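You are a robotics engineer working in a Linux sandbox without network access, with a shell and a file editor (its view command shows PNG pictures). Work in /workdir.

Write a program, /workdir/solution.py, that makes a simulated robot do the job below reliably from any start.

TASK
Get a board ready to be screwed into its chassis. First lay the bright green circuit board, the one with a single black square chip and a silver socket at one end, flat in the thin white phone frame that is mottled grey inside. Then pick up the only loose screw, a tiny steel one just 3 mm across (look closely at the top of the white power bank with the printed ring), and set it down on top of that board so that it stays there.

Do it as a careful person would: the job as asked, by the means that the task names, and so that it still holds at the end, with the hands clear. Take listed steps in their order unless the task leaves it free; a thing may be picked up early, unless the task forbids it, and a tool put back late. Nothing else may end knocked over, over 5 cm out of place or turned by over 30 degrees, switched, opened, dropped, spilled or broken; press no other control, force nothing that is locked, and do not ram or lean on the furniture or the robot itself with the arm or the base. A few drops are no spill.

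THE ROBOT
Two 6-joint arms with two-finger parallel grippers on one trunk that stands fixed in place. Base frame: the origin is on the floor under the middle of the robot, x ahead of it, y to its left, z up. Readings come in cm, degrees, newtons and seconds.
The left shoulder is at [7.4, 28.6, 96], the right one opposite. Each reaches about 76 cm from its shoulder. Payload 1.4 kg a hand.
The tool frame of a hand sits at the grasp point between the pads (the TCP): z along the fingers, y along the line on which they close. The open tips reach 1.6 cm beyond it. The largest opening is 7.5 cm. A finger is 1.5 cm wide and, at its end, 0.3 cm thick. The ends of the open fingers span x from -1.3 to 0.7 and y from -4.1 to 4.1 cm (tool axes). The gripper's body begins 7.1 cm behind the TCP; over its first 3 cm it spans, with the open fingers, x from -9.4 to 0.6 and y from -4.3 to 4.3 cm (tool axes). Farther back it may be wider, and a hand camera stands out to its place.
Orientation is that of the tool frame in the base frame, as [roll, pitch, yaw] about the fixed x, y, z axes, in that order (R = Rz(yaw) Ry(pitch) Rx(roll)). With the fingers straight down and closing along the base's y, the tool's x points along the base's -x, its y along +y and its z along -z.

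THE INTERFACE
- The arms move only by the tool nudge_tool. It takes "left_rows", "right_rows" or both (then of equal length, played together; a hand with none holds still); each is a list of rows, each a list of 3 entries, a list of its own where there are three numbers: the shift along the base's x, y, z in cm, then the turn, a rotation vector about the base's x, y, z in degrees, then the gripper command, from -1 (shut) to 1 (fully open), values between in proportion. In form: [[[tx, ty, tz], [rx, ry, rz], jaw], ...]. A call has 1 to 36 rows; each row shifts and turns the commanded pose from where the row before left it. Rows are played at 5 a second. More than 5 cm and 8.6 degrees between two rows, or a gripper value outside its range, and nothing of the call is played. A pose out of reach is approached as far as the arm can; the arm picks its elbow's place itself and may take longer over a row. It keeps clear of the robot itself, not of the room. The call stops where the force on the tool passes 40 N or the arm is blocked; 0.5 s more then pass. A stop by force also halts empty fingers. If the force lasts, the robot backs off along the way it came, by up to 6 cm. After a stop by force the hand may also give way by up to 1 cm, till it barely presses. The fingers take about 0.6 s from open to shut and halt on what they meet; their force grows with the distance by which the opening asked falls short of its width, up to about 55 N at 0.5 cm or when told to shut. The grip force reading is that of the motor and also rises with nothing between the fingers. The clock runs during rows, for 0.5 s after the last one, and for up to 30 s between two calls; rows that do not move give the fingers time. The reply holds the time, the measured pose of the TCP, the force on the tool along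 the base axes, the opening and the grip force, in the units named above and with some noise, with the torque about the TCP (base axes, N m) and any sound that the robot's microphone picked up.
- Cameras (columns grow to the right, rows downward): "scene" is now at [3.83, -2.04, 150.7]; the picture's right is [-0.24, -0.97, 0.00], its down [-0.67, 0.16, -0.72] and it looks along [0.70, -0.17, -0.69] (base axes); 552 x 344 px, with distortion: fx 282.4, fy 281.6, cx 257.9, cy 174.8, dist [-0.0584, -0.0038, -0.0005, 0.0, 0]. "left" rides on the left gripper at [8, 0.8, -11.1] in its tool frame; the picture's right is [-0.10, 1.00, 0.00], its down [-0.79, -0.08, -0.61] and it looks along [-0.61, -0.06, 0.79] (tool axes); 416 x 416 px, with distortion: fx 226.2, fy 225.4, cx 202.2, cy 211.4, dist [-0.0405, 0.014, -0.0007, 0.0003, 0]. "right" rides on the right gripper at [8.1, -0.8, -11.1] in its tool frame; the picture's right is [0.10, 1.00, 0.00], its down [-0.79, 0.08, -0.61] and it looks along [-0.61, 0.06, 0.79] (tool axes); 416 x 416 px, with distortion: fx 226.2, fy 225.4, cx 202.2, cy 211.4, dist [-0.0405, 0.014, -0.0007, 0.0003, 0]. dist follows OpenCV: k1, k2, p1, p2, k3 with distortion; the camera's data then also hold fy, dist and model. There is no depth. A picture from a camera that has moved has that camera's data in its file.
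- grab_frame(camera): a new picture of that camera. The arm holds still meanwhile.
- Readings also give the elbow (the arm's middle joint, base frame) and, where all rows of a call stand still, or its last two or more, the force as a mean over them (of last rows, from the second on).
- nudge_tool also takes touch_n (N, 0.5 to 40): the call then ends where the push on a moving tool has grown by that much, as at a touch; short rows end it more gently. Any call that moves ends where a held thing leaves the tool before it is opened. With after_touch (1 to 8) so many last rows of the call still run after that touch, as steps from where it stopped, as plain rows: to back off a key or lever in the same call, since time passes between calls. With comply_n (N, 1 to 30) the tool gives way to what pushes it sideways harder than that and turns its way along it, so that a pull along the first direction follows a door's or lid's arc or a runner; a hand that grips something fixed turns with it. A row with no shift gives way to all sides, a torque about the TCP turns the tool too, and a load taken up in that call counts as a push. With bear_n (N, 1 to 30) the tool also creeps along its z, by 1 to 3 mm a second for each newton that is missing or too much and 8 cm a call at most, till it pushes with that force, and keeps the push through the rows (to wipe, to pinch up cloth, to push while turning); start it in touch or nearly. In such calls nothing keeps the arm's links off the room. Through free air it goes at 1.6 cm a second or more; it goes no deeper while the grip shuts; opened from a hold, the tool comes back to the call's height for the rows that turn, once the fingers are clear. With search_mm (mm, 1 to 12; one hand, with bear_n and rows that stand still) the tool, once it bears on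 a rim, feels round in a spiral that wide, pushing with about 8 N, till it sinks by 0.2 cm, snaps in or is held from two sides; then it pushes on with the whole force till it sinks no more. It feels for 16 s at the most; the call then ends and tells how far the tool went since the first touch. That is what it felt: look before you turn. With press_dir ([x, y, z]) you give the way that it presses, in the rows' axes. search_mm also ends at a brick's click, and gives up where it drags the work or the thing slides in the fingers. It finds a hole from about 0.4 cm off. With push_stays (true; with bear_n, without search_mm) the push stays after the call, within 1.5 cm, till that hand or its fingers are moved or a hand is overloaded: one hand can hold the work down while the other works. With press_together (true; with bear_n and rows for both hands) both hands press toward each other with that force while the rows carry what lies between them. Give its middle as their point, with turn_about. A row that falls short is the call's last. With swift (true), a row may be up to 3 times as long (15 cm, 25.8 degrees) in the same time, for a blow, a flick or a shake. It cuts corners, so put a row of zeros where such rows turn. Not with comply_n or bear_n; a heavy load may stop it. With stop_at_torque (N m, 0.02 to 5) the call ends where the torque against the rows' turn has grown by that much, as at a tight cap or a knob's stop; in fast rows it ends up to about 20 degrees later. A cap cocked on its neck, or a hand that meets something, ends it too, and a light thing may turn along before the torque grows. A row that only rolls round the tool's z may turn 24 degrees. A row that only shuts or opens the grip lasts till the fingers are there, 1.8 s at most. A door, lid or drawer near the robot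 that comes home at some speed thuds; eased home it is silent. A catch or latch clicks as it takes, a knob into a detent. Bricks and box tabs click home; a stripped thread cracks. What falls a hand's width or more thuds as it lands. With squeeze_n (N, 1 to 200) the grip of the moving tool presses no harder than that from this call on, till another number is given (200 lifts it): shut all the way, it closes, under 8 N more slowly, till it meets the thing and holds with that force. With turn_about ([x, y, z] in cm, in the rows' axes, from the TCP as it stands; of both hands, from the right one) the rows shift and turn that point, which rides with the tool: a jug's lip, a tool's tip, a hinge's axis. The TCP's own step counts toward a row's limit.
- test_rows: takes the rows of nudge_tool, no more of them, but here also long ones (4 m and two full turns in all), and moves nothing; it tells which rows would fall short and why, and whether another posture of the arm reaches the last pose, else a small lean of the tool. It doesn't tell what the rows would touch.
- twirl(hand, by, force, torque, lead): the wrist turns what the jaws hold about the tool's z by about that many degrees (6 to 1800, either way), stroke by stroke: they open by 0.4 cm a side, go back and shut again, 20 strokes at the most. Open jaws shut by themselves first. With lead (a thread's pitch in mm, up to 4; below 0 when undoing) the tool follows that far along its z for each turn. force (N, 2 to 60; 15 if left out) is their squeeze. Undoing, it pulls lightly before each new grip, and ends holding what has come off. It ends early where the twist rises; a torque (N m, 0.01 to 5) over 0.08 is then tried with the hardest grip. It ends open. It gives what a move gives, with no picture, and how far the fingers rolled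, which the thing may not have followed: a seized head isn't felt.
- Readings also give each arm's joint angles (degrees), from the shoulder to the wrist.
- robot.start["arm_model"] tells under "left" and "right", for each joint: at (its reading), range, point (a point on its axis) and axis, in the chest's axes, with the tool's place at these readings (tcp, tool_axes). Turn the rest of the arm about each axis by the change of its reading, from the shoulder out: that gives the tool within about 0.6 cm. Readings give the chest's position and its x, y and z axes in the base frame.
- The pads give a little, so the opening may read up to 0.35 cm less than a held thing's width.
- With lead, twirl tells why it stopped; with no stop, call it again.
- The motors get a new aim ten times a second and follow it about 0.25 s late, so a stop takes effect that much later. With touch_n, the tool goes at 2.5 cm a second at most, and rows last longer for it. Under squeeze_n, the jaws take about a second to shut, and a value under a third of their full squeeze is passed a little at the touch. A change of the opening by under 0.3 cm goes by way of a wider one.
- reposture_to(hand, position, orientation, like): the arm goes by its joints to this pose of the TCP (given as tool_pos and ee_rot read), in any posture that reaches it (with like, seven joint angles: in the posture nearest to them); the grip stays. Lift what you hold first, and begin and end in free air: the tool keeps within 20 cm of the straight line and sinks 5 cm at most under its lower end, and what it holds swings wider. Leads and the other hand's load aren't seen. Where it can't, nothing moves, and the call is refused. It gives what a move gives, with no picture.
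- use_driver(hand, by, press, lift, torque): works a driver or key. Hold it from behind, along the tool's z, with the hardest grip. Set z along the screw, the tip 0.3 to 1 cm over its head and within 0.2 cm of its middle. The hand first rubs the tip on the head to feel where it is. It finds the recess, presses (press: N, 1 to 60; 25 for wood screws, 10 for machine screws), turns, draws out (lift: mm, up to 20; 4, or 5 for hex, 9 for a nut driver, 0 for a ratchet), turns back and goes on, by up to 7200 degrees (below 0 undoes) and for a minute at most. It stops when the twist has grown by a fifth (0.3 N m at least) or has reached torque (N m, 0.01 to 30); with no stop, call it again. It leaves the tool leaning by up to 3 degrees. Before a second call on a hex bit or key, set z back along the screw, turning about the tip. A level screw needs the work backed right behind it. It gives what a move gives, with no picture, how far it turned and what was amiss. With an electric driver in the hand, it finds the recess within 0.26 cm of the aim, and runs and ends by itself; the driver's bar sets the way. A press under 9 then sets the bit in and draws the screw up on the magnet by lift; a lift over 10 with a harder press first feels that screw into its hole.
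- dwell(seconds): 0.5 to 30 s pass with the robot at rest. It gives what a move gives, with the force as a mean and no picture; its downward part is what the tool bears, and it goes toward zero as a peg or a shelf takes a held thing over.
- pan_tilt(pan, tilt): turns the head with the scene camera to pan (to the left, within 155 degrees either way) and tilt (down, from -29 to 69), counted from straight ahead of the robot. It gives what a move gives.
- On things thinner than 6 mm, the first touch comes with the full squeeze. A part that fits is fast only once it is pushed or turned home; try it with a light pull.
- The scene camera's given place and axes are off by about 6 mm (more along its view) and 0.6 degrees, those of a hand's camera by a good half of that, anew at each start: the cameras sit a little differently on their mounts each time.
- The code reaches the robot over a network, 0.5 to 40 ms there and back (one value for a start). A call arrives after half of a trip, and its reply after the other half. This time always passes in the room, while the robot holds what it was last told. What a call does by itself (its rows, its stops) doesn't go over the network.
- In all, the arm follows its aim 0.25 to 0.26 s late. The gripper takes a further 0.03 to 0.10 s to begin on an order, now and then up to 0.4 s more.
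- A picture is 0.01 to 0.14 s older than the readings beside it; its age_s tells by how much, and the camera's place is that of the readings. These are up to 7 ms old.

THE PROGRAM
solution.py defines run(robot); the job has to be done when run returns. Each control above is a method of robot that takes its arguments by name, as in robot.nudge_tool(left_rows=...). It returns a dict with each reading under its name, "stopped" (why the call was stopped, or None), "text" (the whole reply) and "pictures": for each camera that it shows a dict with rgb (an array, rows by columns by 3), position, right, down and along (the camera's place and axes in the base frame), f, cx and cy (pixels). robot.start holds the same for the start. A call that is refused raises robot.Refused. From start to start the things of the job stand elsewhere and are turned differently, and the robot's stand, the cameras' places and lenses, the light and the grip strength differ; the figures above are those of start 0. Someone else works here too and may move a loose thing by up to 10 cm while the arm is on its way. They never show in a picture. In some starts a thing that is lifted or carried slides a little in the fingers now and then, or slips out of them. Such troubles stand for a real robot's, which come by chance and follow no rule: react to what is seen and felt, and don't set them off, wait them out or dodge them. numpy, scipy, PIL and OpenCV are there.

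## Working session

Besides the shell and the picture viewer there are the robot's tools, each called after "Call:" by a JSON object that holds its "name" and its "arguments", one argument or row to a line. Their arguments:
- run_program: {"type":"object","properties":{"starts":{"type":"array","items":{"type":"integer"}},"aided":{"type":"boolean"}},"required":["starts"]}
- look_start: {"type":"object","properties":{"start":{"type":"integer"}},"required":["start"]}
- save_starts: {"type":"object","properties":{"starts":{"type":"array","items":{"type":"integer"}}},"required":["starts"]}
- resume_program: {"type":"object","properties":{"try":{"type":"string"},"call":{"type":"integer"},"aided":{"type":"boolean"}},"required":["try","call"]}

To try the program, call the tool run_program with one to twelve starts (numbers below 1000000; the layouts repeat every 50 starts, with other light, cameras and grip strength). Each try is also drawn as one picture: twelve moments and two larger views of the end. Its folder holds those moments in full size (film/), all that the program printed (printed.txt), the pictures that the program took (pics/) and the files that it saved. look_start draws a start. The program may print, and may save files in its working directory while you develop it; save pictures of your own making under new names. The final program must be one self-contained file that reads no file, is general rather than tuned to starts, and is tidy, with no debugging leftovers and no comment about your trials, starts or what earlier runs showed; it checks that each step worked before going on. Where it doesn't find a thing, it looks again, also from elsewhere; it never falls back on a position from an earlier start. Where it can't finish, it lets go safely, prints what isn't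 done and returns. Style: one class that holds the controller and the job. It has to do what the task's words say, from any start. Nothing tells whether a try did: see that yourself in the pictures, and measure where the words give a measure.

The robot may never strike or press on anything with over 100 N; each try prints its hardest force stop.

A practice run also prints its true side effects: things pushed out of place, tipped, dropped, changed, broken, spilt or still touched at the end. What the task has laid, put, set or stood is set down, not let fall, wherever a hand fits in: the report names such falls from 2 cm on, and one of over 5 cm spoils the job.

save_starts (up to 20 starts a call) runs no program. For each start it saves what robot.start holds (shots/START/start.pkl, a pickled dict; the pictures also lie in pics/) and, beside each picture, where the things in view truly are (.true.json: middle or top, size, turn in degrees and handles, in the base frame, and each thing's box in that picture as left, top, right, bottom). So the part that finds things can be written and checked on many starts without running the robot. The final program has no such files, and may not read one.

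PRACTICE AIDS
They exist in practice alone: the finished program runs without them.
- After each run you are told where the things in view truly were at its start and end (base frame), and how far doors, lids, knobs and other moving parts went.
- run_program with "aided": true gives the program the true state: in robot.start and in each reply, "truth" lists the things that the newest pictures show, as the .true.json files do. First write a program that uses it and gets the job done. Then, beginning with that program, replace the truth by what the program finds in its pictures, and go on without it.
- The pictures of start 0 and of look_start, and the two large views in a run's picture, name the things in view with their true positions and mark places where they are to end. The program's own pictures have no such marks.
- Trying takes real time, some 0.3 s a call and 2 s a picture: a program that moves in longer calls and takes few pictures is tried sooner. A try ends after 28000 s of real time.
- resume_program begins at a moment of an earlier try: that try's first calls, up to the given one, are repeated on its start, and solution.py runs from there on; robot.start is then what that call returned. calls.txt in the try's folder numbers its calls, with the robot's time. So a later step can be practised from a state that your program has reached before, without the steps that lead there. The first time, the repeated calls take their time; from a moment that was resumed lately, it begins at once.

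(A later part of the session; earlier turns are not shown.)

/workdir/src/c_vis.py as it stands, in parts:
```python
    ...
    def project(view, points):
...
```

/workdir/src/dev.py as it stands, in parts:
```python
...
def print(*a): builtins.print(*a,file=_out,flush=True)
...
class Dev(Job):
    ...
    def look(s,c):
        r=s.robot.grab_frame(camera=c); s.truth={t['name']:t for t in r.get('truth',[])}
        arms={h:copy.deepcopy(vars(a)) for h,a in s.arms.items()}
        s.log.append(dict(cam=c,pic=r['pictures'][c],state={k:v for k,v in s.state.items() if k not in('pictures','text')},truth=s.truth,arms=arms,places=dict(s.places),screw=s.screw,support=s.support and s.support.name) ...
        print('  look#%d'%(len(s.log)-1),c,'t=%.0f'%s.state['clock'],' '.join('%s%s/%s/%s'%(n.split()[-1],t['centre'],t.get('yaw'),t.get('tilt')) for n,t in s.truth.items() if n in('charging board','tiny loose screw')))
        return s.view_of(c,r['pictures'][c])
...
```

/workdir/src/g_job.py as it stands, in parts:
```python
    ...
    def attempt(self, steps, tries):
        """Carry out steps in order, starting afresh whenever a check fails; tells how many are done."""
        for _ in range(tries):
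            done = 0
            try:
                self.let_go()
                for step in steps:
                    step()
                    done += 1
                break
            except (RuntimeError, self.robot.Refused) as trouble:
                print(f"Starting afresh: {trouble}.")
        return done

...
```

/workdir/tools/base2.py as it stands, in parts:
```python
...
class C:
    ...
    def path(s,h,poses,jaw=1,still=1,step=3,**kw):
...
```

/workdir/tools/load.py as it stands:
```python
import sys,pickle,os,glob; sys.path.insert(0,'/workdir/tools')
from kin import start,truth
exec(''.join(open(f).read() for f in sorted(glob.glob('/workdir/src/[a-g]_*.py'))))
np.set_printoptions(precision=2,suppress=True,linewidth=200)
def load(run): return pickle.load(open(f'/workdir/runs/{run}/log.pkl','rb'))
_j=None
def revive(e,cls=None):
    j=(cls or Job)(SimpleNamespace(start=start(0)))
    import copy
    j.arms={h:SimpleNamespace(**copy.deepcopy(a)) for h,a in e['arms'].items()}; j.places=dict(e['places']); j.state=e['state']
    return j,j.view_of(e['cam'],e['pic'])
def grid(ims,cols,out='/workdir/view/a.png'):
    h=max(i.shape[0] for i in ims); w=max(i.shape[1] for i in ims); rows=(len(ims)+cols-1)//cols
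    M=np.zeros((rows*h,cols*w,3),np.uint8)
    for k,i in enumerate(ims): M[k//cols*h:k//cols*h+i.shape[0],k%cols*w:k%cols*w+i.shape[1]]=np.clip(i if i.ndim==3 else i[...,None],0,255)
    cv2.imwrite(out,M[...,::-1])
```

Call:
{"name": "run_program", "arguments": {
  "starts": [1,4,6,9,10,13,14,24],
  "aided": true
}}

```text
start 1: the program ran to its end; ended at 175 s after 91 calls; force stops 0; side effects: none; picture: runs/028_start1/film.png
truly, at the start (base frame, cm): charging board middle [37.3, -7.1, 76.3], turned -167.0 degrees; white phone frame middle [53.7, -0.2, 76.3], turned -36.0 degrees; power bank button middle [45.4, 11.9, 77.9], slid to -0.0 (shut 0.0, open 0.2); wireless power bank middle [42.9, 20.0, 76.9], turned 0.0 degrees; red opened phone middle [63.5, 12.0, 76.4], turned -90.0 degrees; gold back cover middle [78.0, 20.5, 76.3], turned -4.0 degrees
truly, at the end (base frame, cm): charging board middle [48.7, -2.5, 76.9], turned 143.0 degrees; white phone frame middle [48.5, -3.1, 76.3], turned -38.0 degrees; wireless power bank middle [42.9, 19.9, 76.9], turned 0.0 degrees
truly, parts that move: power bank button slides from 0 (shut) to 2 (open) mm: -0 at the start, -0 to -0 on the way, -0 at the end; hot plate dial turns from -50 (shut) to 50 (open) degrees: -50 at the start, -50 to -50 on the way, -50 at the end; charger power button slides from 0 (shut) to 2 (open) mm: -0 at the start, -0 to -0 on the way, -0 at the end; charger lid turns from 0 (shut) to 105 (open) degrees: -0 at the start, -0 to -0 on the way, -0 at the end; hot plate power button slides from 0 (shut) to 2 (open) mm: -0 at the start, -0 to -0 on the way, -0 at the end

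start 4: the program ran to its end; ended at 302 s after 166 calls; force stops 0; side effects: none; picture: runs/028_start4/film.png
truly, at the start (base frame, cm): charging board middle [53.5, -16.9, 76.3], turned -58.0 degrees; white phone frame middle [62.5, -3.6, 76.3], turned -16.0 degrees; wireless power bank middle [52.9, 15.0, 76.9], turned 0.0 degrees; power bank button middle [55.4, 6.9, 77.9], slid to -0.0 (shut 0.0, open 0.2)
truly, at the end (base frame, cm): charging board middle [67.5, -10.9, 76.9], turned -18.0 degrees; white phone frame middle [68.4, -11.3, 76.3], turned -18.0 degrees; wireless power bank middle [52.9, 15.0, 76.9], turned 0.0 degrees
truly, parts that move: power bank button slides from 0 (shut) to 2 (open) mm: -0 at the start, -0 to -0 on the way, -0 at the end; hot plate dial turns from -50 (shut) to 50 (open) degrees: -50 at the start, -50 to -50 on the way, -50 at the end; hot plate power button slides from 0 (shut) to 2 (open) mm: -0 at the start, -0 to -0 on the way, -0 at the end; charger lid turns from 0 (shut) to 105 (open) degrees: -0 at the start, -0 to -0 on the way, -0 at the end; charger power button slides from 0 (shut) to 2 (open) mm: -0 at the start, -0 to -0 on the way, -0 at the end

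start 6: the program ran to its end; ended at 239 s after 127 calls; force stops 0; side effects: none; picture: runs/028_start6/film.png
truly, at the start (base frame, cm): charging board middle [47.6, -18.7, 76.3], turned -64.0 degrees; white phone frame middle [64.8, -8.8, 76.3], turned -108.0 degrees; power bank button middle [50.4, 6.9, 77.9], slid to -0.0 (shut 0.0, open 0.2); wireless power bank middle [47.9, 15.0, 76.9], turned 0.0 degrees
truly, at the end (base frame, cm): charging board middle [64.4, -8.7, 76.9], turned -109.0 degrees; white phone frame middle [64.8, -8.8, 76.3], turned -108.0 degrees; wireless power bank middle [47.9, 14.9, 76.9], turned 0.0 degrees; power bank button middle [50.4, 6.8, 77.9], slid to -0.0 (shut 0.0, open 0.2)
truly, parts that move: power bank button slides from 0 (shut) to 2 (open) mm: -0 at the start, -0 to -0 on the way, -0 at the end; hot plate dial turns from -50 (shut) to 50 (open) degrees: -50 at the start, -50 to -50 on the way, -50 at the end; hot plate power button slides from 0 (shut) to 2 (open) mm: -0 at the start, -0 to -0 on the way, -0 at the end; charger lid turns from 0 (shut) to 105 (open) degrees: -0 at the start, -0 to -0 on the way, -0 at the end; charger power button slides from 0 (shut) to 2 (open) mm: -0 at the start, -0 to -0 on the way, -0 at the end

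start 9: the program ran to its end; ended at 242 s after 122 calls; force stops 0; side effects: none; picture: runs/028_start9/film.png
truly, at the start (base frame, cm): charging board middle [41.1, -3.6, 76.3], turned -122.0 degrees; white phone frame middle [65.4, 0.0, 76.3], turned -23.0 degrees; wireless power bank middle [47.9, 20.0, 76.9], turned 0.0 degrees; red opened phone middle [68.5, 12.0, 76.4], turned -90.0 degrees
truly, at the end (base frame, cm): charging board middle [65.4, 0.5, 76.9], turned 158.0 degrees; white phone frame middle [65.5, 0.0, 76.3], turned -22.0 degrees; wireless power bank middle [47.9, 20.0, 76.9], turned 0.0 degrees; power bank button middle [50.4, 11.9, 77.9], slid to -0.0 (shut 0.0, open 0.2)
truly, parts that move: hot plate dial turns from -50 (shut) to 50 (open) degrees: -50 at the start, -50 to -50 on the way, -50 at the end; charger lid turns from 0 (shut) to 105 (open) degrees: -0 at the start, -0 to -0 on the way, -0 at the end; alcohol spray bottle trigger turns from 0 (shut) to 20 (open) degrees: -0 at the start, -0 to -0 on the way, -0 at the end; hot plate power button slides from 0 (shut) to 2 (open) mm: -0 at the start, -0 to -0 on the way, -0 at the end; power bank button slides from 0 (shut) to 2 (open) mm: -0 at the start, -0 to -0 on the way, -0 at the end

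start 10: the program ran to its end; ended at 967 s after 550 calls; force stops 0; side effects: none; picture: runs/028_start10/film.png
truly, at the start (base frame, cm): charging board middle [42.5, -17.8, 76.3], turned 171.0 degrees; white phone frame middle [69.4, -8.6, 76.3], turned -107.0 degrees; wireless power bank middle [52.9, 15.0, 76.9], turned 0.0 degrees; power bank button middle [55.4, 6.9, 77.9], slid to -0.0 (shut 0.0, open 0.2)
truly, at the end (base frame, cm): charging board middle [71.2, -9.3, 76.9], turned -104.0 degrees; white phone frame middle [69.6, -8.8, 76.3], turned -105.0 degrees; wireless power bank middle [52.9, 14.9, 76.9], turned 0.0 degrees
truly, parts that move: power bank button slides from 0 (shut) to 2 (open) mm: -0 at the start, -0 to -0 on the way, -0 at the end; hot plate dial turns from -50 (shut) to 50 (open) degrees: -50 at the start, -50 to -50 on the way, -50 at the end; charger lid turns from 0 (shut) to 105 (open) degrees: -0 at the start, -0 to -0 on the way, -0 at the end; hot plate power button slides from 0 (shut) to 2 (open) mm: -0 at the start, -0 to -0 on the way, -0 at the end; charger power button slides from 0 (shut) to 2 (open) mm: -0 at the start, -0 to -0 on the way, -0 at the end; soldering iron power button slides from 0 (shut) to 2 (open) mm: -0 at the start, -0 to -0 on the way, -0 at the end

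start 13: the program ran to its end; ended at 205 s after 98 calls; force stops 0; side effects: none; picture: runs/028_start13/film.png
truly, at the start (base frame, cm): charging board middle [48.6, -29.5, 76.3], turned -152.0 degrees; white phone frame middle [66.5, -6.5, 76.3], turned 87.0 degrees; power bank button middle [50.4, 6.9, 77.9], slid to -0.0 (shut 0.0, open 0.2); wireless power bank middle [47.9, 15.0, 76.9], turned 0.0 degrees; red opened phone middle [68.5, 7.0, 76.4], turned -90.0 degrees
truly, at the end (base frame, cm): charging board middle [60.5, -7.7, 76.9], turned -93.0 degrees; white phone frame middle [60.5, -7.5, 76.3], turned 88.0 degrees; wireless power bank middle [47.9, 15.0, 76.9], turned 0.0 degrees; power bank button middle [50.4, 6.9, 77.9], slid to -0.0 (shut 0.0, open 0.2)
truly, parts that move: power bank button slides from 0 (shut) to 2 (open) mm: -0 at the start, -0 to -0 on the way, -0 at the end; hot plate dial turns from -50 (shut) to 50 (open) degrees: -50 at the start, -50 to -50 on the way, -50 at the end; hot plate power button slides from 0 (shut) to 2 (open) mm: -0 at the start, -0 to -0 on the way, -0 at the end; charger lid turns from 0 (shut) to 105 (open) degrees: -0 at the start, -0 to -0 on the way, -0 at the end; alcohol spray bottle trigger turns from 0 (shut) to 20 (open) degrees: -0 at the start, -0 to -0 on the way, -0 at the end; charger power button slides from 0 (shut) to 2 (open) mm: -0 at the start, -0 to -0 on the way, -0 at the end

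start 14: the program ran to its end; ended at 246 s after 137 calls; force stops 0; side effects: none; picture: runs/028_start14/film.png
truly, at the start (base frame, cm): charging board middle [35.0, -4.8, 76.3], turned -161.0 degrees; white phone frame middle [48.0, -2.0, 76.3], turned -90.0 degrees; wireless power bank middle [42.9, 15.0, 76.9], turned 0.0 degrees; power bank button middle [45.4, 6.9, 77.9], slid to -0.0 (shut 0.0, open 0.2); red opened phone middle [63.5, 7.0, 76.4], turned -90.0 degrees; hot plate dial middle [78.5, -7.8, 78.8], turned to -50.0 degrees (shut -50.0, open 50.0)
truly, at the end (base frame, cm): charging board middle [47.8, -1.8, 76.9], turned -94.0 degrees; white phone frame middle [48.0, -2.0, 76.3], turned -90.0 degrees; wireless power bank middle [42.9, 15.2, 76.9], turned 1.0 degrees
truly, parts that move: power bank button slides from 0 (shut) to 2 (open) mm: -0 at the start, -0 to -0 on the way, -0 at the end; hot plate dial turns from -50 (shut) to 50 (open) degrees: -50 at the start, -50 to -50 on the way, -50 at the end; charger lid turns from 0 (shut) to 105 (open) degrees: -0 at the start, -0 to -0 on the way, -0 at the end; hot plate power button slides from 0 (shut) to 2 (open) mm: -0 at the start, -0 to -0 on the way, -0 at the end; charger power button slides from 0 (shut) to 2 (open) mm: -0 at the start, -0 to -0 on the way, -0 at the end

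start 24: the program ran to its end; ended at 489 s after 216 calls; force stops 0; side effects: loose screw was dragged, not carried; picture: runs/028_start24/film.png
truly, at the start (base frame, cm): charging board middle [37.6, -15.4, 76.3], turned -170.0 degrees; white phone frame middle [61.6, -11.4, 76.3], turned -66.0 degrees; wireless power bank middle [47.9, 10.0, 76.9], turned 0.0 degrees; power bank button middle [50.4, 1.9, 77.9], slid to -0.0 (shut 0.0, open 0.2); red opened phone middle [68.5, 2.0, 76.4], turned -90.0 degrees
truly, at the end (base frame, cm): charging board middle [61.3, -11.7, 76.9], turned 115.0 degrees; white phone frame middle [61.6, -11.4, 76.3], turned -66.0 degrees; wireless power bank middle [47.9, 10.0, 76.9], turned 0.0 degrees
truly, parts that move: power bank button slides from 0 (shut) to 2 (open) mm: -0 at the start, -0 to -0 on the way, -0 at the end; hot plate dial turns from -50 (shut) to 50 (open) degrees: -50 at the start, -50 to -50 on the way, -50 at the end; hot plate power button slides from 0 (shut) to 2 (open) mm: -0 at the start, -0 to -0 on the way, -0 at the end; charger lid turns from 0 (shut) to 105 (open) degrees: -0 at the start, -0 to -0 on the way, -0 at the end; charger power button slides from 0 (shut) to 2 (open) mm: -0 at the start, -0 to -0 on the way, -0 at the end; alcohol spray bottle trigger turns from 0 (shut) to 20 (open) degrees: -0 at the start, -0 to -0 on the way, -0 at the end
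```

```bash
cd /workdir && cat > tools/res.py <<'E'
import sys,glob,re,pickle,numpy as np
# res.py runprefix [v]: board pose in the frame, screw in the board's axes (last logged truth), and the main events
for d in sorted(glob.glob(f'/workdir/runs/{sys.argv[1]}_*'),key=lambda d:int(d.split('start')[1])):
    try: L=pickle.load(open(d+'/log.pkl','rb'))
    except Exception: print(d,'no log'); continue
    T={}; when=None
    for i,e in enumerate(L):
        T.update(e['truth'])
        if 'tiny loose screw' in e['truth']: when=i
    def loc(a,b):
        y=np.radians(b['yaw']); v=np.array(a['centre'])-b['centre']; return (v[0]*np.cos(y)+v[1]*np.sin(y),v[1]*np.cos(y)-v[0]*np.sin(y),v[2])
    s=''
    if 'charging board' in T:
        b,f=T['charging board'],T['white phone frame']
        s='board %.1f %.1f %.1f'%loc(b,f)+' yaw %.0f'%((b['yaw']-f['yaw']+90)%180-90)
        if when is not None: s+=' | screw %.1f %.1f %.1f'%loc(T['tiny loose screw'],b)+' tilt %s at look %d/%d'%(T['tiny loose screw']['tilt'],when,len(L)-1)
    print(d.split('/')[-1],s,'t=%.0f'%L[-1]['state']['clock'])
    o=open(d+'/out.txt').read().splitlines(); ev=[]
    for l in o:
        if re.match(r'^(Starting|Not done|\w*Error|Traceback)',l): ev.append(l.replace('Starting afresh','!')[:90])
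        elif len(sys.argv)>2 and l.startswith(('PLAN','FOUND')): ev.append(l)
        elif len(sys.argv)>2 and 'PICKED' in l: ev.append(re.sub(r' true.* op',' op',l).strip())
    print('    '+' | '.join(ev)[:1500]) if ev else 0
E
python3 tools/res.py 028 v
```

```text
028_start1 board -0.2 0.6 0.6 yaw 1 | screw 19.3 -16.0 1.0 tilt 0 at look 16/19 t=169
    FOUND [42.95 21.16 77.8 ] power bank | PLAN left board ((2, 0, 0.16), 14) 0.6s | PICKED lean 14 l op 0.1 2.5  135.3 | FOUND [47.29 -1.26 76.16] board
028_start4 board -1.0 0.1 0.6 yaw 0 | screw -16.2 6.8 -0.8 tilt 0 at look 19/31 t=296
    FOUND [53.01 16.6  77.8 ] power bank | PLAN left power bank ((-14.5, 0, 0), 0) 2.2s | PICKED lean 14 l op 0.01 38.0  155.4 | FOUND [54.32  0.64 76.  ] None | PLAN right board ((2.1, -1.2, 0.16), 46) 1.6s | !: the fingers missed the screw. | FOUND [ 67.23 -10.6   76.16] board
028_start6 board 0.0 -0.4 0.6 yaw -1 | screw -3.0 -17.7 -0.8 tilt 0 at look 19/23 t=232
    FOUND [48.13 17.39 77.8 ] power bank | PLAN left power bank ((-14.5, 0, 0), 0) 1.8s | PICKED lean 14 l op 0.11 3.5  141.9 | FOUND [49.44 -0.51 76.  ] None | PLAN right board ((2, 0, 0.16), 40) 1.3s | PICKED lean 24 r op 0.08 4.2  212.5 | FOUND [ 65.44 -10.48  76.16] board
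028_start9 board -0.3 0.4 0.6 yaw 0 | screw 24.2 -13.3 1.0 tilt 0 at look 19/24 t=232
    !: the left hand can't reach its goal. | FOUND [48.09 21.62 77.8 ] power bank | PLAN left board ((2, 0, 0.16), 42) 3.2s | PICKED lean 26 l op 0.0 51.7  210.6 | FOUND [64.46  0.36 76.16] board
028_start10 board 0.1 1.7 0.6 yaw 1 | screw -5.8 -18.6 -0.8 tilt 0 at look 22/153 t=958
    FOUND [52.94 16.31 77.8 ] power bank | PLAN left power bank ((-14.5, 0, 0), 0) 2.6s | PICKED lean 14 l op 0.06 6.4  174.7 | FOUND [54.49  1.41 76.  ] None | PLAN right board ((2, 0, 0.16), 44) 2.4s | PICKED lean 28 r op 0.0 40.4  270.0 | FOUND [ 68.03 -13.2   76.6 ] frame | PLAN right board ((2, 0, 0.16), 44) 2.0s | PICKED lean 40 r op 0.0 10.7  368.0 | !: the screw keeps ending up elsewhere. | !: the right hand can't reach down there. | !: the right hand can't reach down there. | !: the right hand can't reach down there. | !: the right hand can't reach down there. | !: the right hand's camera doesn't find the frame. | !: the right hand can't reach its goal. | !: the right hand can't reach its goal. | !: the right hand can't reach its goal. | !: the right hand can't reach down there. | !: the right hand can't reach its goal. | !: the right hand can't reach its goal. | !: the right hand's camera doesn't find the frame. | !: the right hand can't reach its goal. | !: the right hand can't reach its goal. | !: the right hand's camera doesn't find the frame. | !: no grip both picks the board up and reaches the frame. | !: the right hand can't reach its goal. | !: the right hand can't reach down there. | !: the right hand's camera doesn't find the frame. | Not done: the board isn't laid in the frame. | Not done: the screw isn't set on the board.
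028_start13 board -0.2 -0.0 0.6 yaw -1 | screw -23.9 -13.9 1.0 tilt 0 at look 17/21 t=199
    !: the right hand's camera doesn't find the frame. | FOUND [47.93 16.15 77.8 ] power bank | PLAN left board ((2.1, -1.2, 0.16), 42) 2.5s | PICKED lean 26 l op 0.22 11.4  163.3 | FOUND [59.1  -8.96 76.16] board
028_start14 board -0.2 -0.2 0.6 yaw -4 | screw -18.5 -6.2 1.0 tilt 0 at look 24/32 t=240
    !: the right hand stopped: stopped in row 14 (right hand): the held thing left the tool; t | !: not found on the bench: board. | FOUND [42.88 16.26 77.8 ] power bank | PLAN left board ((2, 0, 0.16), 14) 0.5s | PICKED lean 14 l op 0.0 55.5  205.6 | FOUND [48.3  -3.62 76.16] board
028_start24 board 0.2 -0.4 0.6 yaw 1 | screw 28.3 -14.0 -0.8 tilt 0 at look 18/51 t=478
    !: the right hand stopped: stopped in row 8 (right hand): the held thing left the tool; th | FOUND [48.14 12.41 77.8 ] power bank | PLAN right board ((2, 0, 0.16), 30) 1.6s | !: the fingers missed the screw. | FOUND [63.33 -1.42 76.  ] None | PLAN right board ((2, 0, 0.16), 30) 1.8s | !: the right hand fell short of its goal. | !: the right hand fell short of its goal. | !: the right hand fell short of its goal. | FOUND [62.53 -0.87 76.  ] None | PLAN right board ((2, 0, 0.16), 30) 1.4s | !: the right hand fell short of its goal. | !: the right hand fell short of its goal. | !: the right hand fell short of its goal. | !: the right hand fell short of its goal. | !: the right hand fell short of its goal. | !: the right hand fell short of its goal. | !: the right hand fell short of its goal. | !: the right hand fell short of its goal. | !: the right hand fell short of its goal. | !: the right hand fell short of its goal. | !: the right hand fell short of its goal. | !: the right hand fell short of its goal. | !: the right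 hand fell short of its goal. | !: the right hand fell short of its goal. | !: the right hand fell short of its goal. | Not done: the board isn't laid in the frame. | Not done: the screw isn't set on the board.
```

```bash
cd /workdir && F='grep -v trace\|poised\|spot\|seat\|down'; echo 4; sed -n '/^FOUND/,$p' runs/028_start4/out.txt | $F | sed 's/lag .* F/F/;s/board\[[^ ]* [^ ]* [^ ]*//' | cut -c1-170 | tail -42
```

```text
4
    PICKED lean 14 l true [53.54 16.52 79.37] F [4.3, -1.4, -1.4] op 0.01 38.0  155.4
  look#17 left t=159 
    landed miss [-0.07  0.08  0.47] [-0.6 -1.4  0.1] l true [54.22  0.21 76.7 ] F [-3.0, 2.1, 2.1] op 0.01 37.9  180.2
    jaw 1.7 l true [54.31  0.27 76.67] F [-0.37, -0.03, 1.93] op 1.71 0.0  181.6
    jaw 7.5 l true [27.1  39.99 92.96] F [2.29, 0.5, 0.23] op 7.46 0.0  192.8
  look#18 right t=199 
    specks wood 27.6@[54.3  0.6] 1.5@[53.6 -5.1] 1.4@[49.9 -5.8]
FOUND [54.32  0.64 76.  ] None
PLAN right board ((2.1, -1.2, 0.16), 46) 1.6s
    jaw 3.0 r true [53.38 -1.36 83.91] F [-1.42, -1.13, 0.01] op 3.0 0.2  204.7
  look#19 right t=207  screw[54.2, 0.6, 76.1]/-97.0/0
    specks wood 17.9@[54.2  0.8] 2.9@[58.   4.5] 2.1@[54.3  3.6]
  look#20 right t=217 
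    specks wood 13.6@[54.3  0.7] 2.4@[58.1  4.8] 2.0@[51.1 -2.3]
    sighted miss [-0.24  0.12  0.04]
  look#21 right t=229 
    specks wood 13.6@[54.3  0.6] 3.0@[58.2  4.7] 2.2@[56.4 -1.9]
    sighted miss [-0.01  0.24 -0.06]
    landed miss [-0.14  0.19  0.06] [0.2 0.  0.1] r true [54.53  1.05 76.36] F [-2.9, -1.9, 1.8] op 3.0 0.1  229.2
    jaw 0.9 r true [54.49  1.1  76.37] F [-1.62, -1.05, 1.11] op 1.41 1.5  232.4
    jaw 0.0 r true [54.51  1.07 76.35] F [-1.46, -0.63, 1.41] op 0.0 0.1  233.9
    jaw 1.7 r true [54.52  1.11 76.37] F [-0.6, -0.22, 1.43] op 1.71 0.1  235.3
Starting afresh: the fingers missed the screw.
    jaw 7.5 r true [ 27.11 -41.8   92.92] F [0.64, 0.27, -0.13] op 7.5 0.0  247.4
  look#22 scene t=248 
survey {'power bank': (array([52.65, 14.85, 76.  ]), 91), 'frame': (array([ 68.35, -11.1 ,  76.  ]), 162), 'board': (array([ 67.8 , -10.95,  76.  ]), -18)}
  look#23 right t=255 
  look#24 left t=268 
    specks wood 3.8@[57.2 -6.8] 2.4@[58.6  4.7] 2.2@[58.  -5.3]
  look#25 left t=270 
  look#26 left t=273 
    specks bank 6.4@[53.2  5.7] 4.6@[53.4 12.6] 4.0@[54.5 12.6]
  look#27 left t=276 
  look#28 left t=278 
    specks bank 4.9@[52.8  5.7] 4.0@[52.7 16.3] 3.9@[54.1 16.5]
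  look#29 left t=281 
  look#30 left t=284 
    specks bank 4.8@[55.3 12.6] 4.8@[54.4 16.8] 4.6@[55.4 19.7]
  look#31 right t=296 
    specks board 14.1@[ 67.2 -10.6] 13.5@[69.2 -9.3] 8.8@[ 67.7 -12. ]
    specks frame 7.2@[ 72.4 -12.7] 6.5@[ 73.6 -15. ] 6.4@[ 74.3 -14.4]
FOUND [ 67.23 -10.6   76.16] board
```

```bash
cd /workdir && F='grep -v trace\|poised\|spot\|down'; echo 24; sed -n '/^FOUND/,$p' runs/028_start24/out.txt | $F | sed 's/lag .* F/F/' | cut -c1-190 | head -75
```

```text
24
FOUND [48.14 12.41 77.8 ] power bank
PLAN right board ((2, 0, 0.16), 30) 1.6s
  look#13 right t=145 board[61.3, -11.7, 76.9]/115.0/0 screw[47.9, 11.9, 77.9]/-90.0/0
    jaw 3.0 r true [46.47  8.93 85.99] F [-0.07, -0.05, -0.05] op 2.99 0.2  149.5
  look#14 right t=152 board[61.3, -11.7, 76.9]/115.0/0 screw[47.9, 11.9, 77.9]/-90.0/0
    specks bank 13.6@[48.9 11.8] 6.9@[50.3  8.5] 4.8@[50.   7.4]
  look#15 right t=161 board[61.3, -11.7, 76.9]/115.0/0 screw[47.9, 11.9, 77.9]/-90.0/0
    specks bank 7.1@[49.1 11.9] 6.6@[47.9 12.7] 4.0@[50.3 10.2]
    sighted miss [-0.8   0.09  0.24]
  look#16 right t=176 board[61.3, -11.7, 76.9]/115.0/0 screw[47.9, 11.9, 77.9]/-90.0/0
    specks bank 6.5@[47.5 11.8] 5.8@[49.1 11.9] 5.0@[49.8  9.5]
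    sighted miss [-0.13 -0.04 -0.23]
    landed miss [ 0.01 -0.05  0.27] [ 0.3 -0.3 -0.3] r true [48.98 11.59 78.42] F [5.6, 6.3, 1.5] op 2.99 0.2  175.8
    jaw 0.9 r true [48.97 11.61 78.39] F [1.23, 1.54, 1.15] op 1.19 0.0  178.5
    jaw 0.0 r true [48.95 11.63 78.37] F [1.78, 2.19, 1.11] op 0.1 0.0  180.2
    jaw 1.7 r true [48.98 11.62 78.38] F [-0.2, 0.04, 1.04] op 1.7 0.1  181.6
Starting afresh: the fingers missed the screw.
    jaw 7.5 r true [ 27.12 -42.18  93.06] F [1.6, -0.33, 0.15] op 7.45 0.0  193.0
  look#17 scene t=194 board[61.3, -11.7, 76.9]/115.0/0 screw[62.0, 19.9, 76.1]/-143.0/0
survey {'power bank': (array([48.1,  9.6, 76. ]), 90), 'frame': (array([ 61.7, -11.8,  76. ]), 114), 'board': (array([ 61.85, -12.35,  76.  ]), 113)}
  look#18 right t=200 board[61.3, -11.7, 76.9]/115.0/0 screw[62.0, 19.9, 76.1]/-143.0/0
    seated True [-0.16  0.42  0.6 ] 0.39977418594671527
  look#19 left t=209 board[61.3, -11.7, 76.9]/115.0/0
  look#20 left t=212 board[61.3, -11.7, 76.9]/115.0/0
    specks bank 6.9@[47.8  1.5] 4.7@[50.7  8.3] 4.3@[49.6  8.3]
  look#21 left t=214 board[61.3, -11.7, 76.9]/115.0/0
  look#22 left t=216 board[61.3, -11.7, 76.9]/115.0/0
    specks bank 5.9@[47.9  1.4] 3.4@[51.1 15.5] 3.3@[48.2 12.5]
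  look#23 left t=218 board[61.3, -11.7, 76.9]/115.0/0
  look#24 left t=221 board[61.3, -11.7, 76.9]/115.0/0
  look#25 left t=224 board[61.3, -11.7, 76.9]/115.0/0
    specks wood 4.4@[55.4  4.6] 3.2@[56.4  4.5] 2.8@[55.3  8.8]
  look#26 left t=226 board[61.3, -11.7, 76.9]/115.0/0
    specks wood 3.2@[42.5  6.3] 2.4@[40.2 10.5] 2.2@[37.1 19.2]
  look#27 left t=230 board[61.3, -11.7, 76.9]/115.0/0
    specks wood 3.2@[54.7 -3.4] 3.0@[55.6 -2.9] 3.0@[55.7  6. ]
  look#28 left t=232 board[61.3, -11.7, 76.9]/115.0/0
    specks wood 2.9@[56.3 15.5] 2.9@[56.3 29.9] 2.6@[47.3 20.4]
  look#29 left t=235 board[61.3, -11.7, 76.9]/115.0/0
    specks wood 3.7@[66.4 10.2] 3.1@[67.4  7.4] 3.0@[64.3  4.8]
  look#30 left t=238 board[61.3, -11.7, 76.9]/115.0/0
    specks wood 4.7@[45.5 -3.1] 3.7@[36.4  8.1] 3.6@[35.5  8.3]
  look#31 left t=241 board[61.3, -11.7, 76.9]/115.0/0
    specks wood 3.6@[39.1 15.4] 2.9@[42. 28.] 2.8@[42.4 17.7]
  look#32 left t=245 board[61.3, -11.7, 76.9]/115.0/0
    specks wood 29.0@[63.3 -1.4] 13.6@[63.2  0.7] 9.5@[63.4  3.5]
FOUND [63.33 -1.42 76.  ] None
PLAN right board ((2, 0, 0.16), 30) 1.8s
    jaw 3.0 r true [ 27.28 -42.13  92.94] F [2.56, -1.03, 0.55] op 2.98 0.1  251.2
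    TEXT ['right hand out of reach, approached as far as the arm can: row 25 (row 25: the arm would meet the other arm; short by 0.4 cm and 0.0 degrees)']
Starting afresh: the right hand fell short of its goal.
    jaw 7.5 r true [ 27.15 -45.18  93.78] F [1.91, -0.29, 0.22] op 7.5 0.2  271.9
  look#33 scene t=273 board[61.3, -11.7, 76.9]/115.0/0
survey {'power bank': (array([48.1,  9.6, 76. ]), 90), 'frame': (array([ 61.7, -11.8,  76. ]), 114), 'board': (array([ 61.85, -12.35,  76.  ]), 113)}
Starting afresh: the right hand fell short of its goal.
  look#34 scene t=285 board[61.3, -11.7, 76.9]/115.0/0
survey {'power bank': (array([48.1,  9.6, 76. ]), 90), 'frame': (array([ 61.7, -11.8,  76. ]), 114), 'board': (array([ 61.85, -12.35,  76.  ]), 114)}
Starting afresh: the right hand fell short of its goal.
  look#35 scene t=296 board[61.3, -11.7, 76.9]/115.0/0
survey {'power bank': (array([48.1,  9.6, 76. ]), 90), 'frame': (array([ 61.7, -11.8,  76. ]), 114), 'board': (array([ 61.85, -12.35,  76.  ]), 113)}
  look#36 right t=303 board[61.3, -11.7, 76.9]/115.0/0
    seated True [-0.16  0.41  0.6 ] 0.6876654872114492
  look#37 right t=306 board[61.3, -11.7, 76.9]/115.0/0
    specks wood 30.1@[62.5 -0.9] 8.7@[65.4 -8.9] 3.6@[61.8  3.9]
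FOUND [62.53 -0.87 76.  ] None
PLAN right board ((2, 0, 0.16), 30) 1.4s
    jaw 3.0 r true [60.44 -5.99 84.63] F [-4.23, -2.0, -0.03] op 2.99 0.0  311.4
Starting afresh: the right hand fell short of its goal.
    jaw 7.5 r true [ 27.1  -45.21  93.73] F [2.32, -0.41, 0.44] op 7.5 0.0  322.9
  look#38 scene t=324 board[61.3, -11.7, 76.9]/115.0/0
survey {'power bank': (array([48.1,  9.6, 76. ]), 90), 'frame': (array([ 61.7, -11.8,  76. ]), 114), 'board': (array([ 61.85, -12.35,  76.  ]), 113)}
Starting afresh: the right hand fell short of its goal.
  look#39 scene t=336 board[61.3, -11.7, 76.9]/115.0/0
survey {'power bank': (array([48.1,  9.6, 76. ]), 90), 'frame': (array([ 61.7, -11.8,  76. ]), 114), 'board': (array([ 61.85, -12.35,  76.  ]), 113)}
Starting afresh: the right hand fell short of its goal.
```

```bash
cd /workdir && for d in runs/028_*; do echo $d; grep -B3 -A1 "jaw 0.9" $d/out.txt | grep -v "^--" | sed 's/true \[[^]]*\]//;s/landed miss \[[^]]*\]/landed/;s/specks \(.... [0-9.]*\)@.*/\1/' | cut -c1-150; done
```

```text
runs/028_start1
    bank 14.6
    sighted miss [-0.03  0.15 -0.05]
    landed [-0.1  0.   0.1] l  lag [0.23 0.05 0.46] [-0.2 -0.6  0.1] F [0.4, -0.5, 1.9] op 3.0 0.0  125.4
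    jaw 0.9 l  lag [0.23 0.08 0.46] [ 0.  -0.8  0.1] F [1.3, -0.34, 1.69] op 0.82 0.6  127.9
    jaw 0.0 l  lag [0.24 0.08 0.46] [ 0.  -0.8  0.1] F [1.17, -0.17, 1.89] op 0.1 2.8  133.8
runs/028_start10
    bank 12.1
    sighted miss [-0.19 -0.1  -0.22]
    landed [-0.  -0.2 -0. ] l  lag [ 0.21 -0.05  0.59] [-0.2 -0.5 -0. ] F [-3.7, 1.4, 1.3] op 2.99 0.0  169.4
    jaw 0.9 l  lag [ 0.25 -0.01  0.55] [-0.2 -0.6 -0. ] F [-2.12, 0.34, 1.55] op 0.78 0.0  171.9
    jaw 0.0 l  lag [0.28 0.03 0.59] [-0.1 -0.6  0. ] F [-3.92, 0.83, 1.92] op 0.06 6.4  173.2
    wood 6.0
    sighted miss [-0.02  0.14  0.36]
    landed [-0.5  0.8  0. ] r  lag [0.14 0.13 0.66] [ 0.2 -0.5 -0. ] F [-7.4, -5.6, 0.5] op 3.07 0.1  264.4
    jaw 0.9 r  lag [0.3  0.27 0.71] [ 0.4 -0.7 -0. ] F [-3.1, -2.19, 0.99] op 0.93 0.1  266.5
    jaw 0.0 r  lag [0.31 0.25 0.7 ] [ 0.4 -0.7 -0. ] F [-0.43, -0.7, 1.16] op 0.0 41.0  267.8
    spot frame [68.49 -8.73 76.  ] 73.4 err [ 1.51  2.36  0.   -1.48] q [15.2 63.4 59.3 14.4 91.7 -1.4]
    sighted miss [0.36 0.02 0.54]
    landed [ 0.1 -0.9 -0. ] r  lag [0.3  0.16 0.73] [ 0.3 -1.   0.1] F [-4.7, -1.5, 1.7] op 2.99 0.1  361.4
    jaw 0.9 r  lag [0.33 0.13 0.75] [ 0.3 -1.1  0.1] F [1.98, 0.44, 0.83] op 1.39 0.3  364.4
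    jaw 0.0 r  lag [0.33 0.11 0.74] [ 0.3 -1.1  0.1] F [0.55, 0.21, 1.0] op 0.0 11.2  365.9
runs/028_start13
    bank 12.9
    sighted miss [-0.2   0.07  0.01]
    landed [ 0.   1.9 -0.2] l  lag [ 0.19 -0.1   0.56] [-0.1 -0.6 -0.1] F [1.3, 0.6, 1.7] op 3.01 0.0  157.7
    jaw 0.9 l  lag [ 0.21 -0.09  0.55] [-0.  -0.7 -0. ] F [1.11, -0.17, 1.36] op 0.96 0.7  160.2
    jaw 0.0 l  lag [ 0.19 -0.09  0.56] [ 0.1 -0.7 -0.1] F [0.42, 0.34, 1.32] op 0.22 10.6  161.8
runs/028_start14
    bank 15.7
    sighted miss [-0.06 -0.1  -0.15]
    landed [0.4 0.6 0.2] l  lag [ 0.16 -0.05  0.46] [ 0.1 -0.1  0. ] F [-2.4, 0.6, 3.7] op 3.0 0.1  200.3
    jaw 0.9 l  lag [0.33 0.07 0.45] [ 0.5 -0.4  0.2] F [-1.51, 0.67, 3.55] op 0.82 0.2  202.6
    jaw 0.0 l  lag [0.37 0.12 0.47] [ 0.5 -0.4  0.2] F [-1.48, 0.11, 4.44] op 0.0 55.3  204.1
runs/028_start24
    bank 6.5
    sighted miss [-0.13 -0.04 -0.23]
    landed [ 0.3 -0.3 -0.3] r  lag [0.14 0.14 0.72] [ 0.4 -0.4 -0.2] F [5.6, 6.3, 1.5] op 2.99 0.2  175.8
    jaw 0.9 r  lag [0.14 0.16 0.69] [ 0.7 -0.6 -0.2] F [1.23, 1.54, 1.15] op 1.19 0.0  178.5
    jaw 0.0 r  lag [0.11 0.17 0.67] [ 0.8 -0.5 -0.1] F [1.78, 2.19, 1.11] op 0.1 0.0  180.2
runs/028_start4
    bank 14.6
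    sighted miss [-0.11 -0.04 -0.27]
    landed [-0.  -0.3 -0.1] l  lag [ 0.21 -0.08  0.63] [-0.2 -0.6 -0.1] F [5.7, -0.5, 0.4] op 3.01 0.0  149.7
    jaw 0.9 l  lag [0.19 0.16 0.57] [ 0.2 -0.6  0.1] F [1.02, -0.11, 1.62] op 1.01 0.1  152.5
    jaw 0.0 l  lag [0.2  0.07 0.58] [ 0.1 -0.6  0.1] F [-0.05, 0.25, 2.18] op 0.01 37.9  153.8
    wood 13.6
    sighted miss [-0.01  0.24 -0.06]
    landed [0.2 0.  0.1] r  lag [0.15 0.19 0.65] [ 0.3 -0.5  0.1] F [-2.9, -1.9, 1.8] op 3.0 0.1  229.2
    jaw 0.9 r  lag [0.12 0.24 0.66] [ 0.5 -0.5  0.2] F [-1.62, -1.05, 1.11] op 1.41 1.5  232.4
    jaw 0.0 r  lag [0.14 0.2  0.64] [ 0.6 -0.5  0.1] F [-1.46, -0.63, 1.41] op 0.0 0.1  233.9
runs/028_start6
    bank 15.5
    sighted miss [-0.1   0.05 -0.23]
    landed [ 0.1 -0.3  0.2] l  lag [ 0.22 -0.02  0.47] [-0.2 -0.6  0.1] F [-3.6, 1.7, 1.9] op 3.0 0.1  132.1
    jaw 0.9 l  lag [0.2  0.03 0.46] [ 0.1 -0.6  0. ] F [-2.36, 0.65, 1.23] op 0.82 0.0  134.4
    jaw 0.0 l  lag [0.23 0.04 0.45] [ 0.1 -0.7  0. ] F [1.49, -0.32, 1.87] op 0.11 3.8  140.3
    wood 16.2
    sighted miss [-0.32 -0.14 -0.38]
    landed [ 0.2 -0.3 -0. ] r  lag [0.19 0.13 0.57] [ 0.4 -0.5  0. ] F [-1.6, 0.3, 1.5] op 2.98 0.0  202.0
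    jaw 0.9 r  lag [0.24 0.07 0.58] [ 0.3 -0.8 -0.1] F [3.18, 1.94, 1.63] op 1.2 0.2  204.7
    jaw 0.0 r  lag [ 0.24 -0.    0.57] [ 0.1 -0.7 -0.1] F [1.95, 1.17, 1.72] op 0.08 4.2  210.6
runs/028_start9
    bank 16.5
    sighted miss [-0.03 -0.02 -0.17]
    landed [0.1 0.2 0.1] l  lag [ 0.21 -0.03  0.58] [-0.  -0.5  0.1] F [0.6, -0.7, 2.1] op 3.0 0.1  205.0
    jaw 0.9 l  lag [0.24 0.05 0.51] [ 0.2 -0.6  0.1] F [-2.59, 0.29, 1.83] op 0.85 0.1  208.0
    jaw 0.0 l  lag [0.26 0.04 0.53] [ 0.2 -0.6  0.1] F [-0.48, -0.06, 1.68] op 0.0 52.0  209.1
```

```bash
cd /workdir && python3 - <<'E'
import sys; sys.path.insert(0,'tools')
from load import *
ims=[]
for r,i in (('028_start4',21),('028_start24',15),('028_start24',16),('028_start6',21),('028_start13',17),('028_start9',20)):
    e=load(r)[i]; im=e['pic']['rgb'][190:290,135:275]; im=cv2.resize(im,None,fx=3.6,fy=3.6,interpolation=cv2.INTER_CUBIC); cv2.putText(im,f'{r[4:]} #{i}',(3,14),0,.5,(255,255,0),1); ims.append(im)
grid(ims,3)
E
```

```text
(no output)
```

View /workdir/view/a.png

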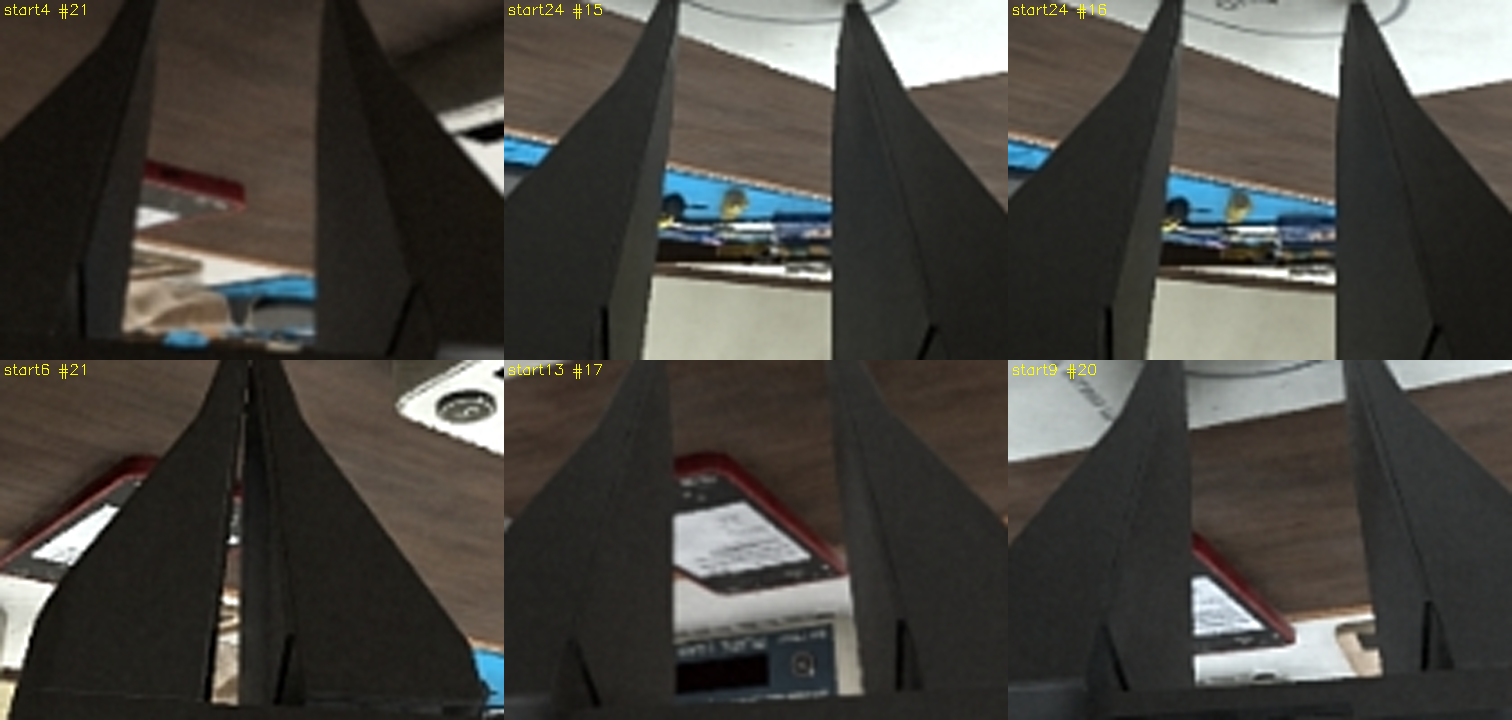

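```bash
cd /workdir && python3 - <<'E'
import sys; sys.path.insert(0,'tools')
from load import *
ims=[]
for r,i in (('028_start4',21),('028_start24',14),('028_start24',15),('028_start24',16),('028_start6',20),('028_start6',21),('028_start13',17),('028_start9',20),('028_start4',16)):
    e=load(r)[i]; j,v=revive(e); c=j.project(v,v.hand[:3,3]).astype(int); im=e['pic']['rgb'][c[1]-35:c[1]+20,c[0]-42:c[0]+42]; im=cv2.resize(im,None,fx=6,fy=6,interpolation=cv2.INTER_CUBIC); cv2.putText(im,f'{r[4:]} #{i}',(3,14),0,.5,(255,0,0),1); ims.append(im)
grid(ims,3)
E
```

```text
(no output)
```

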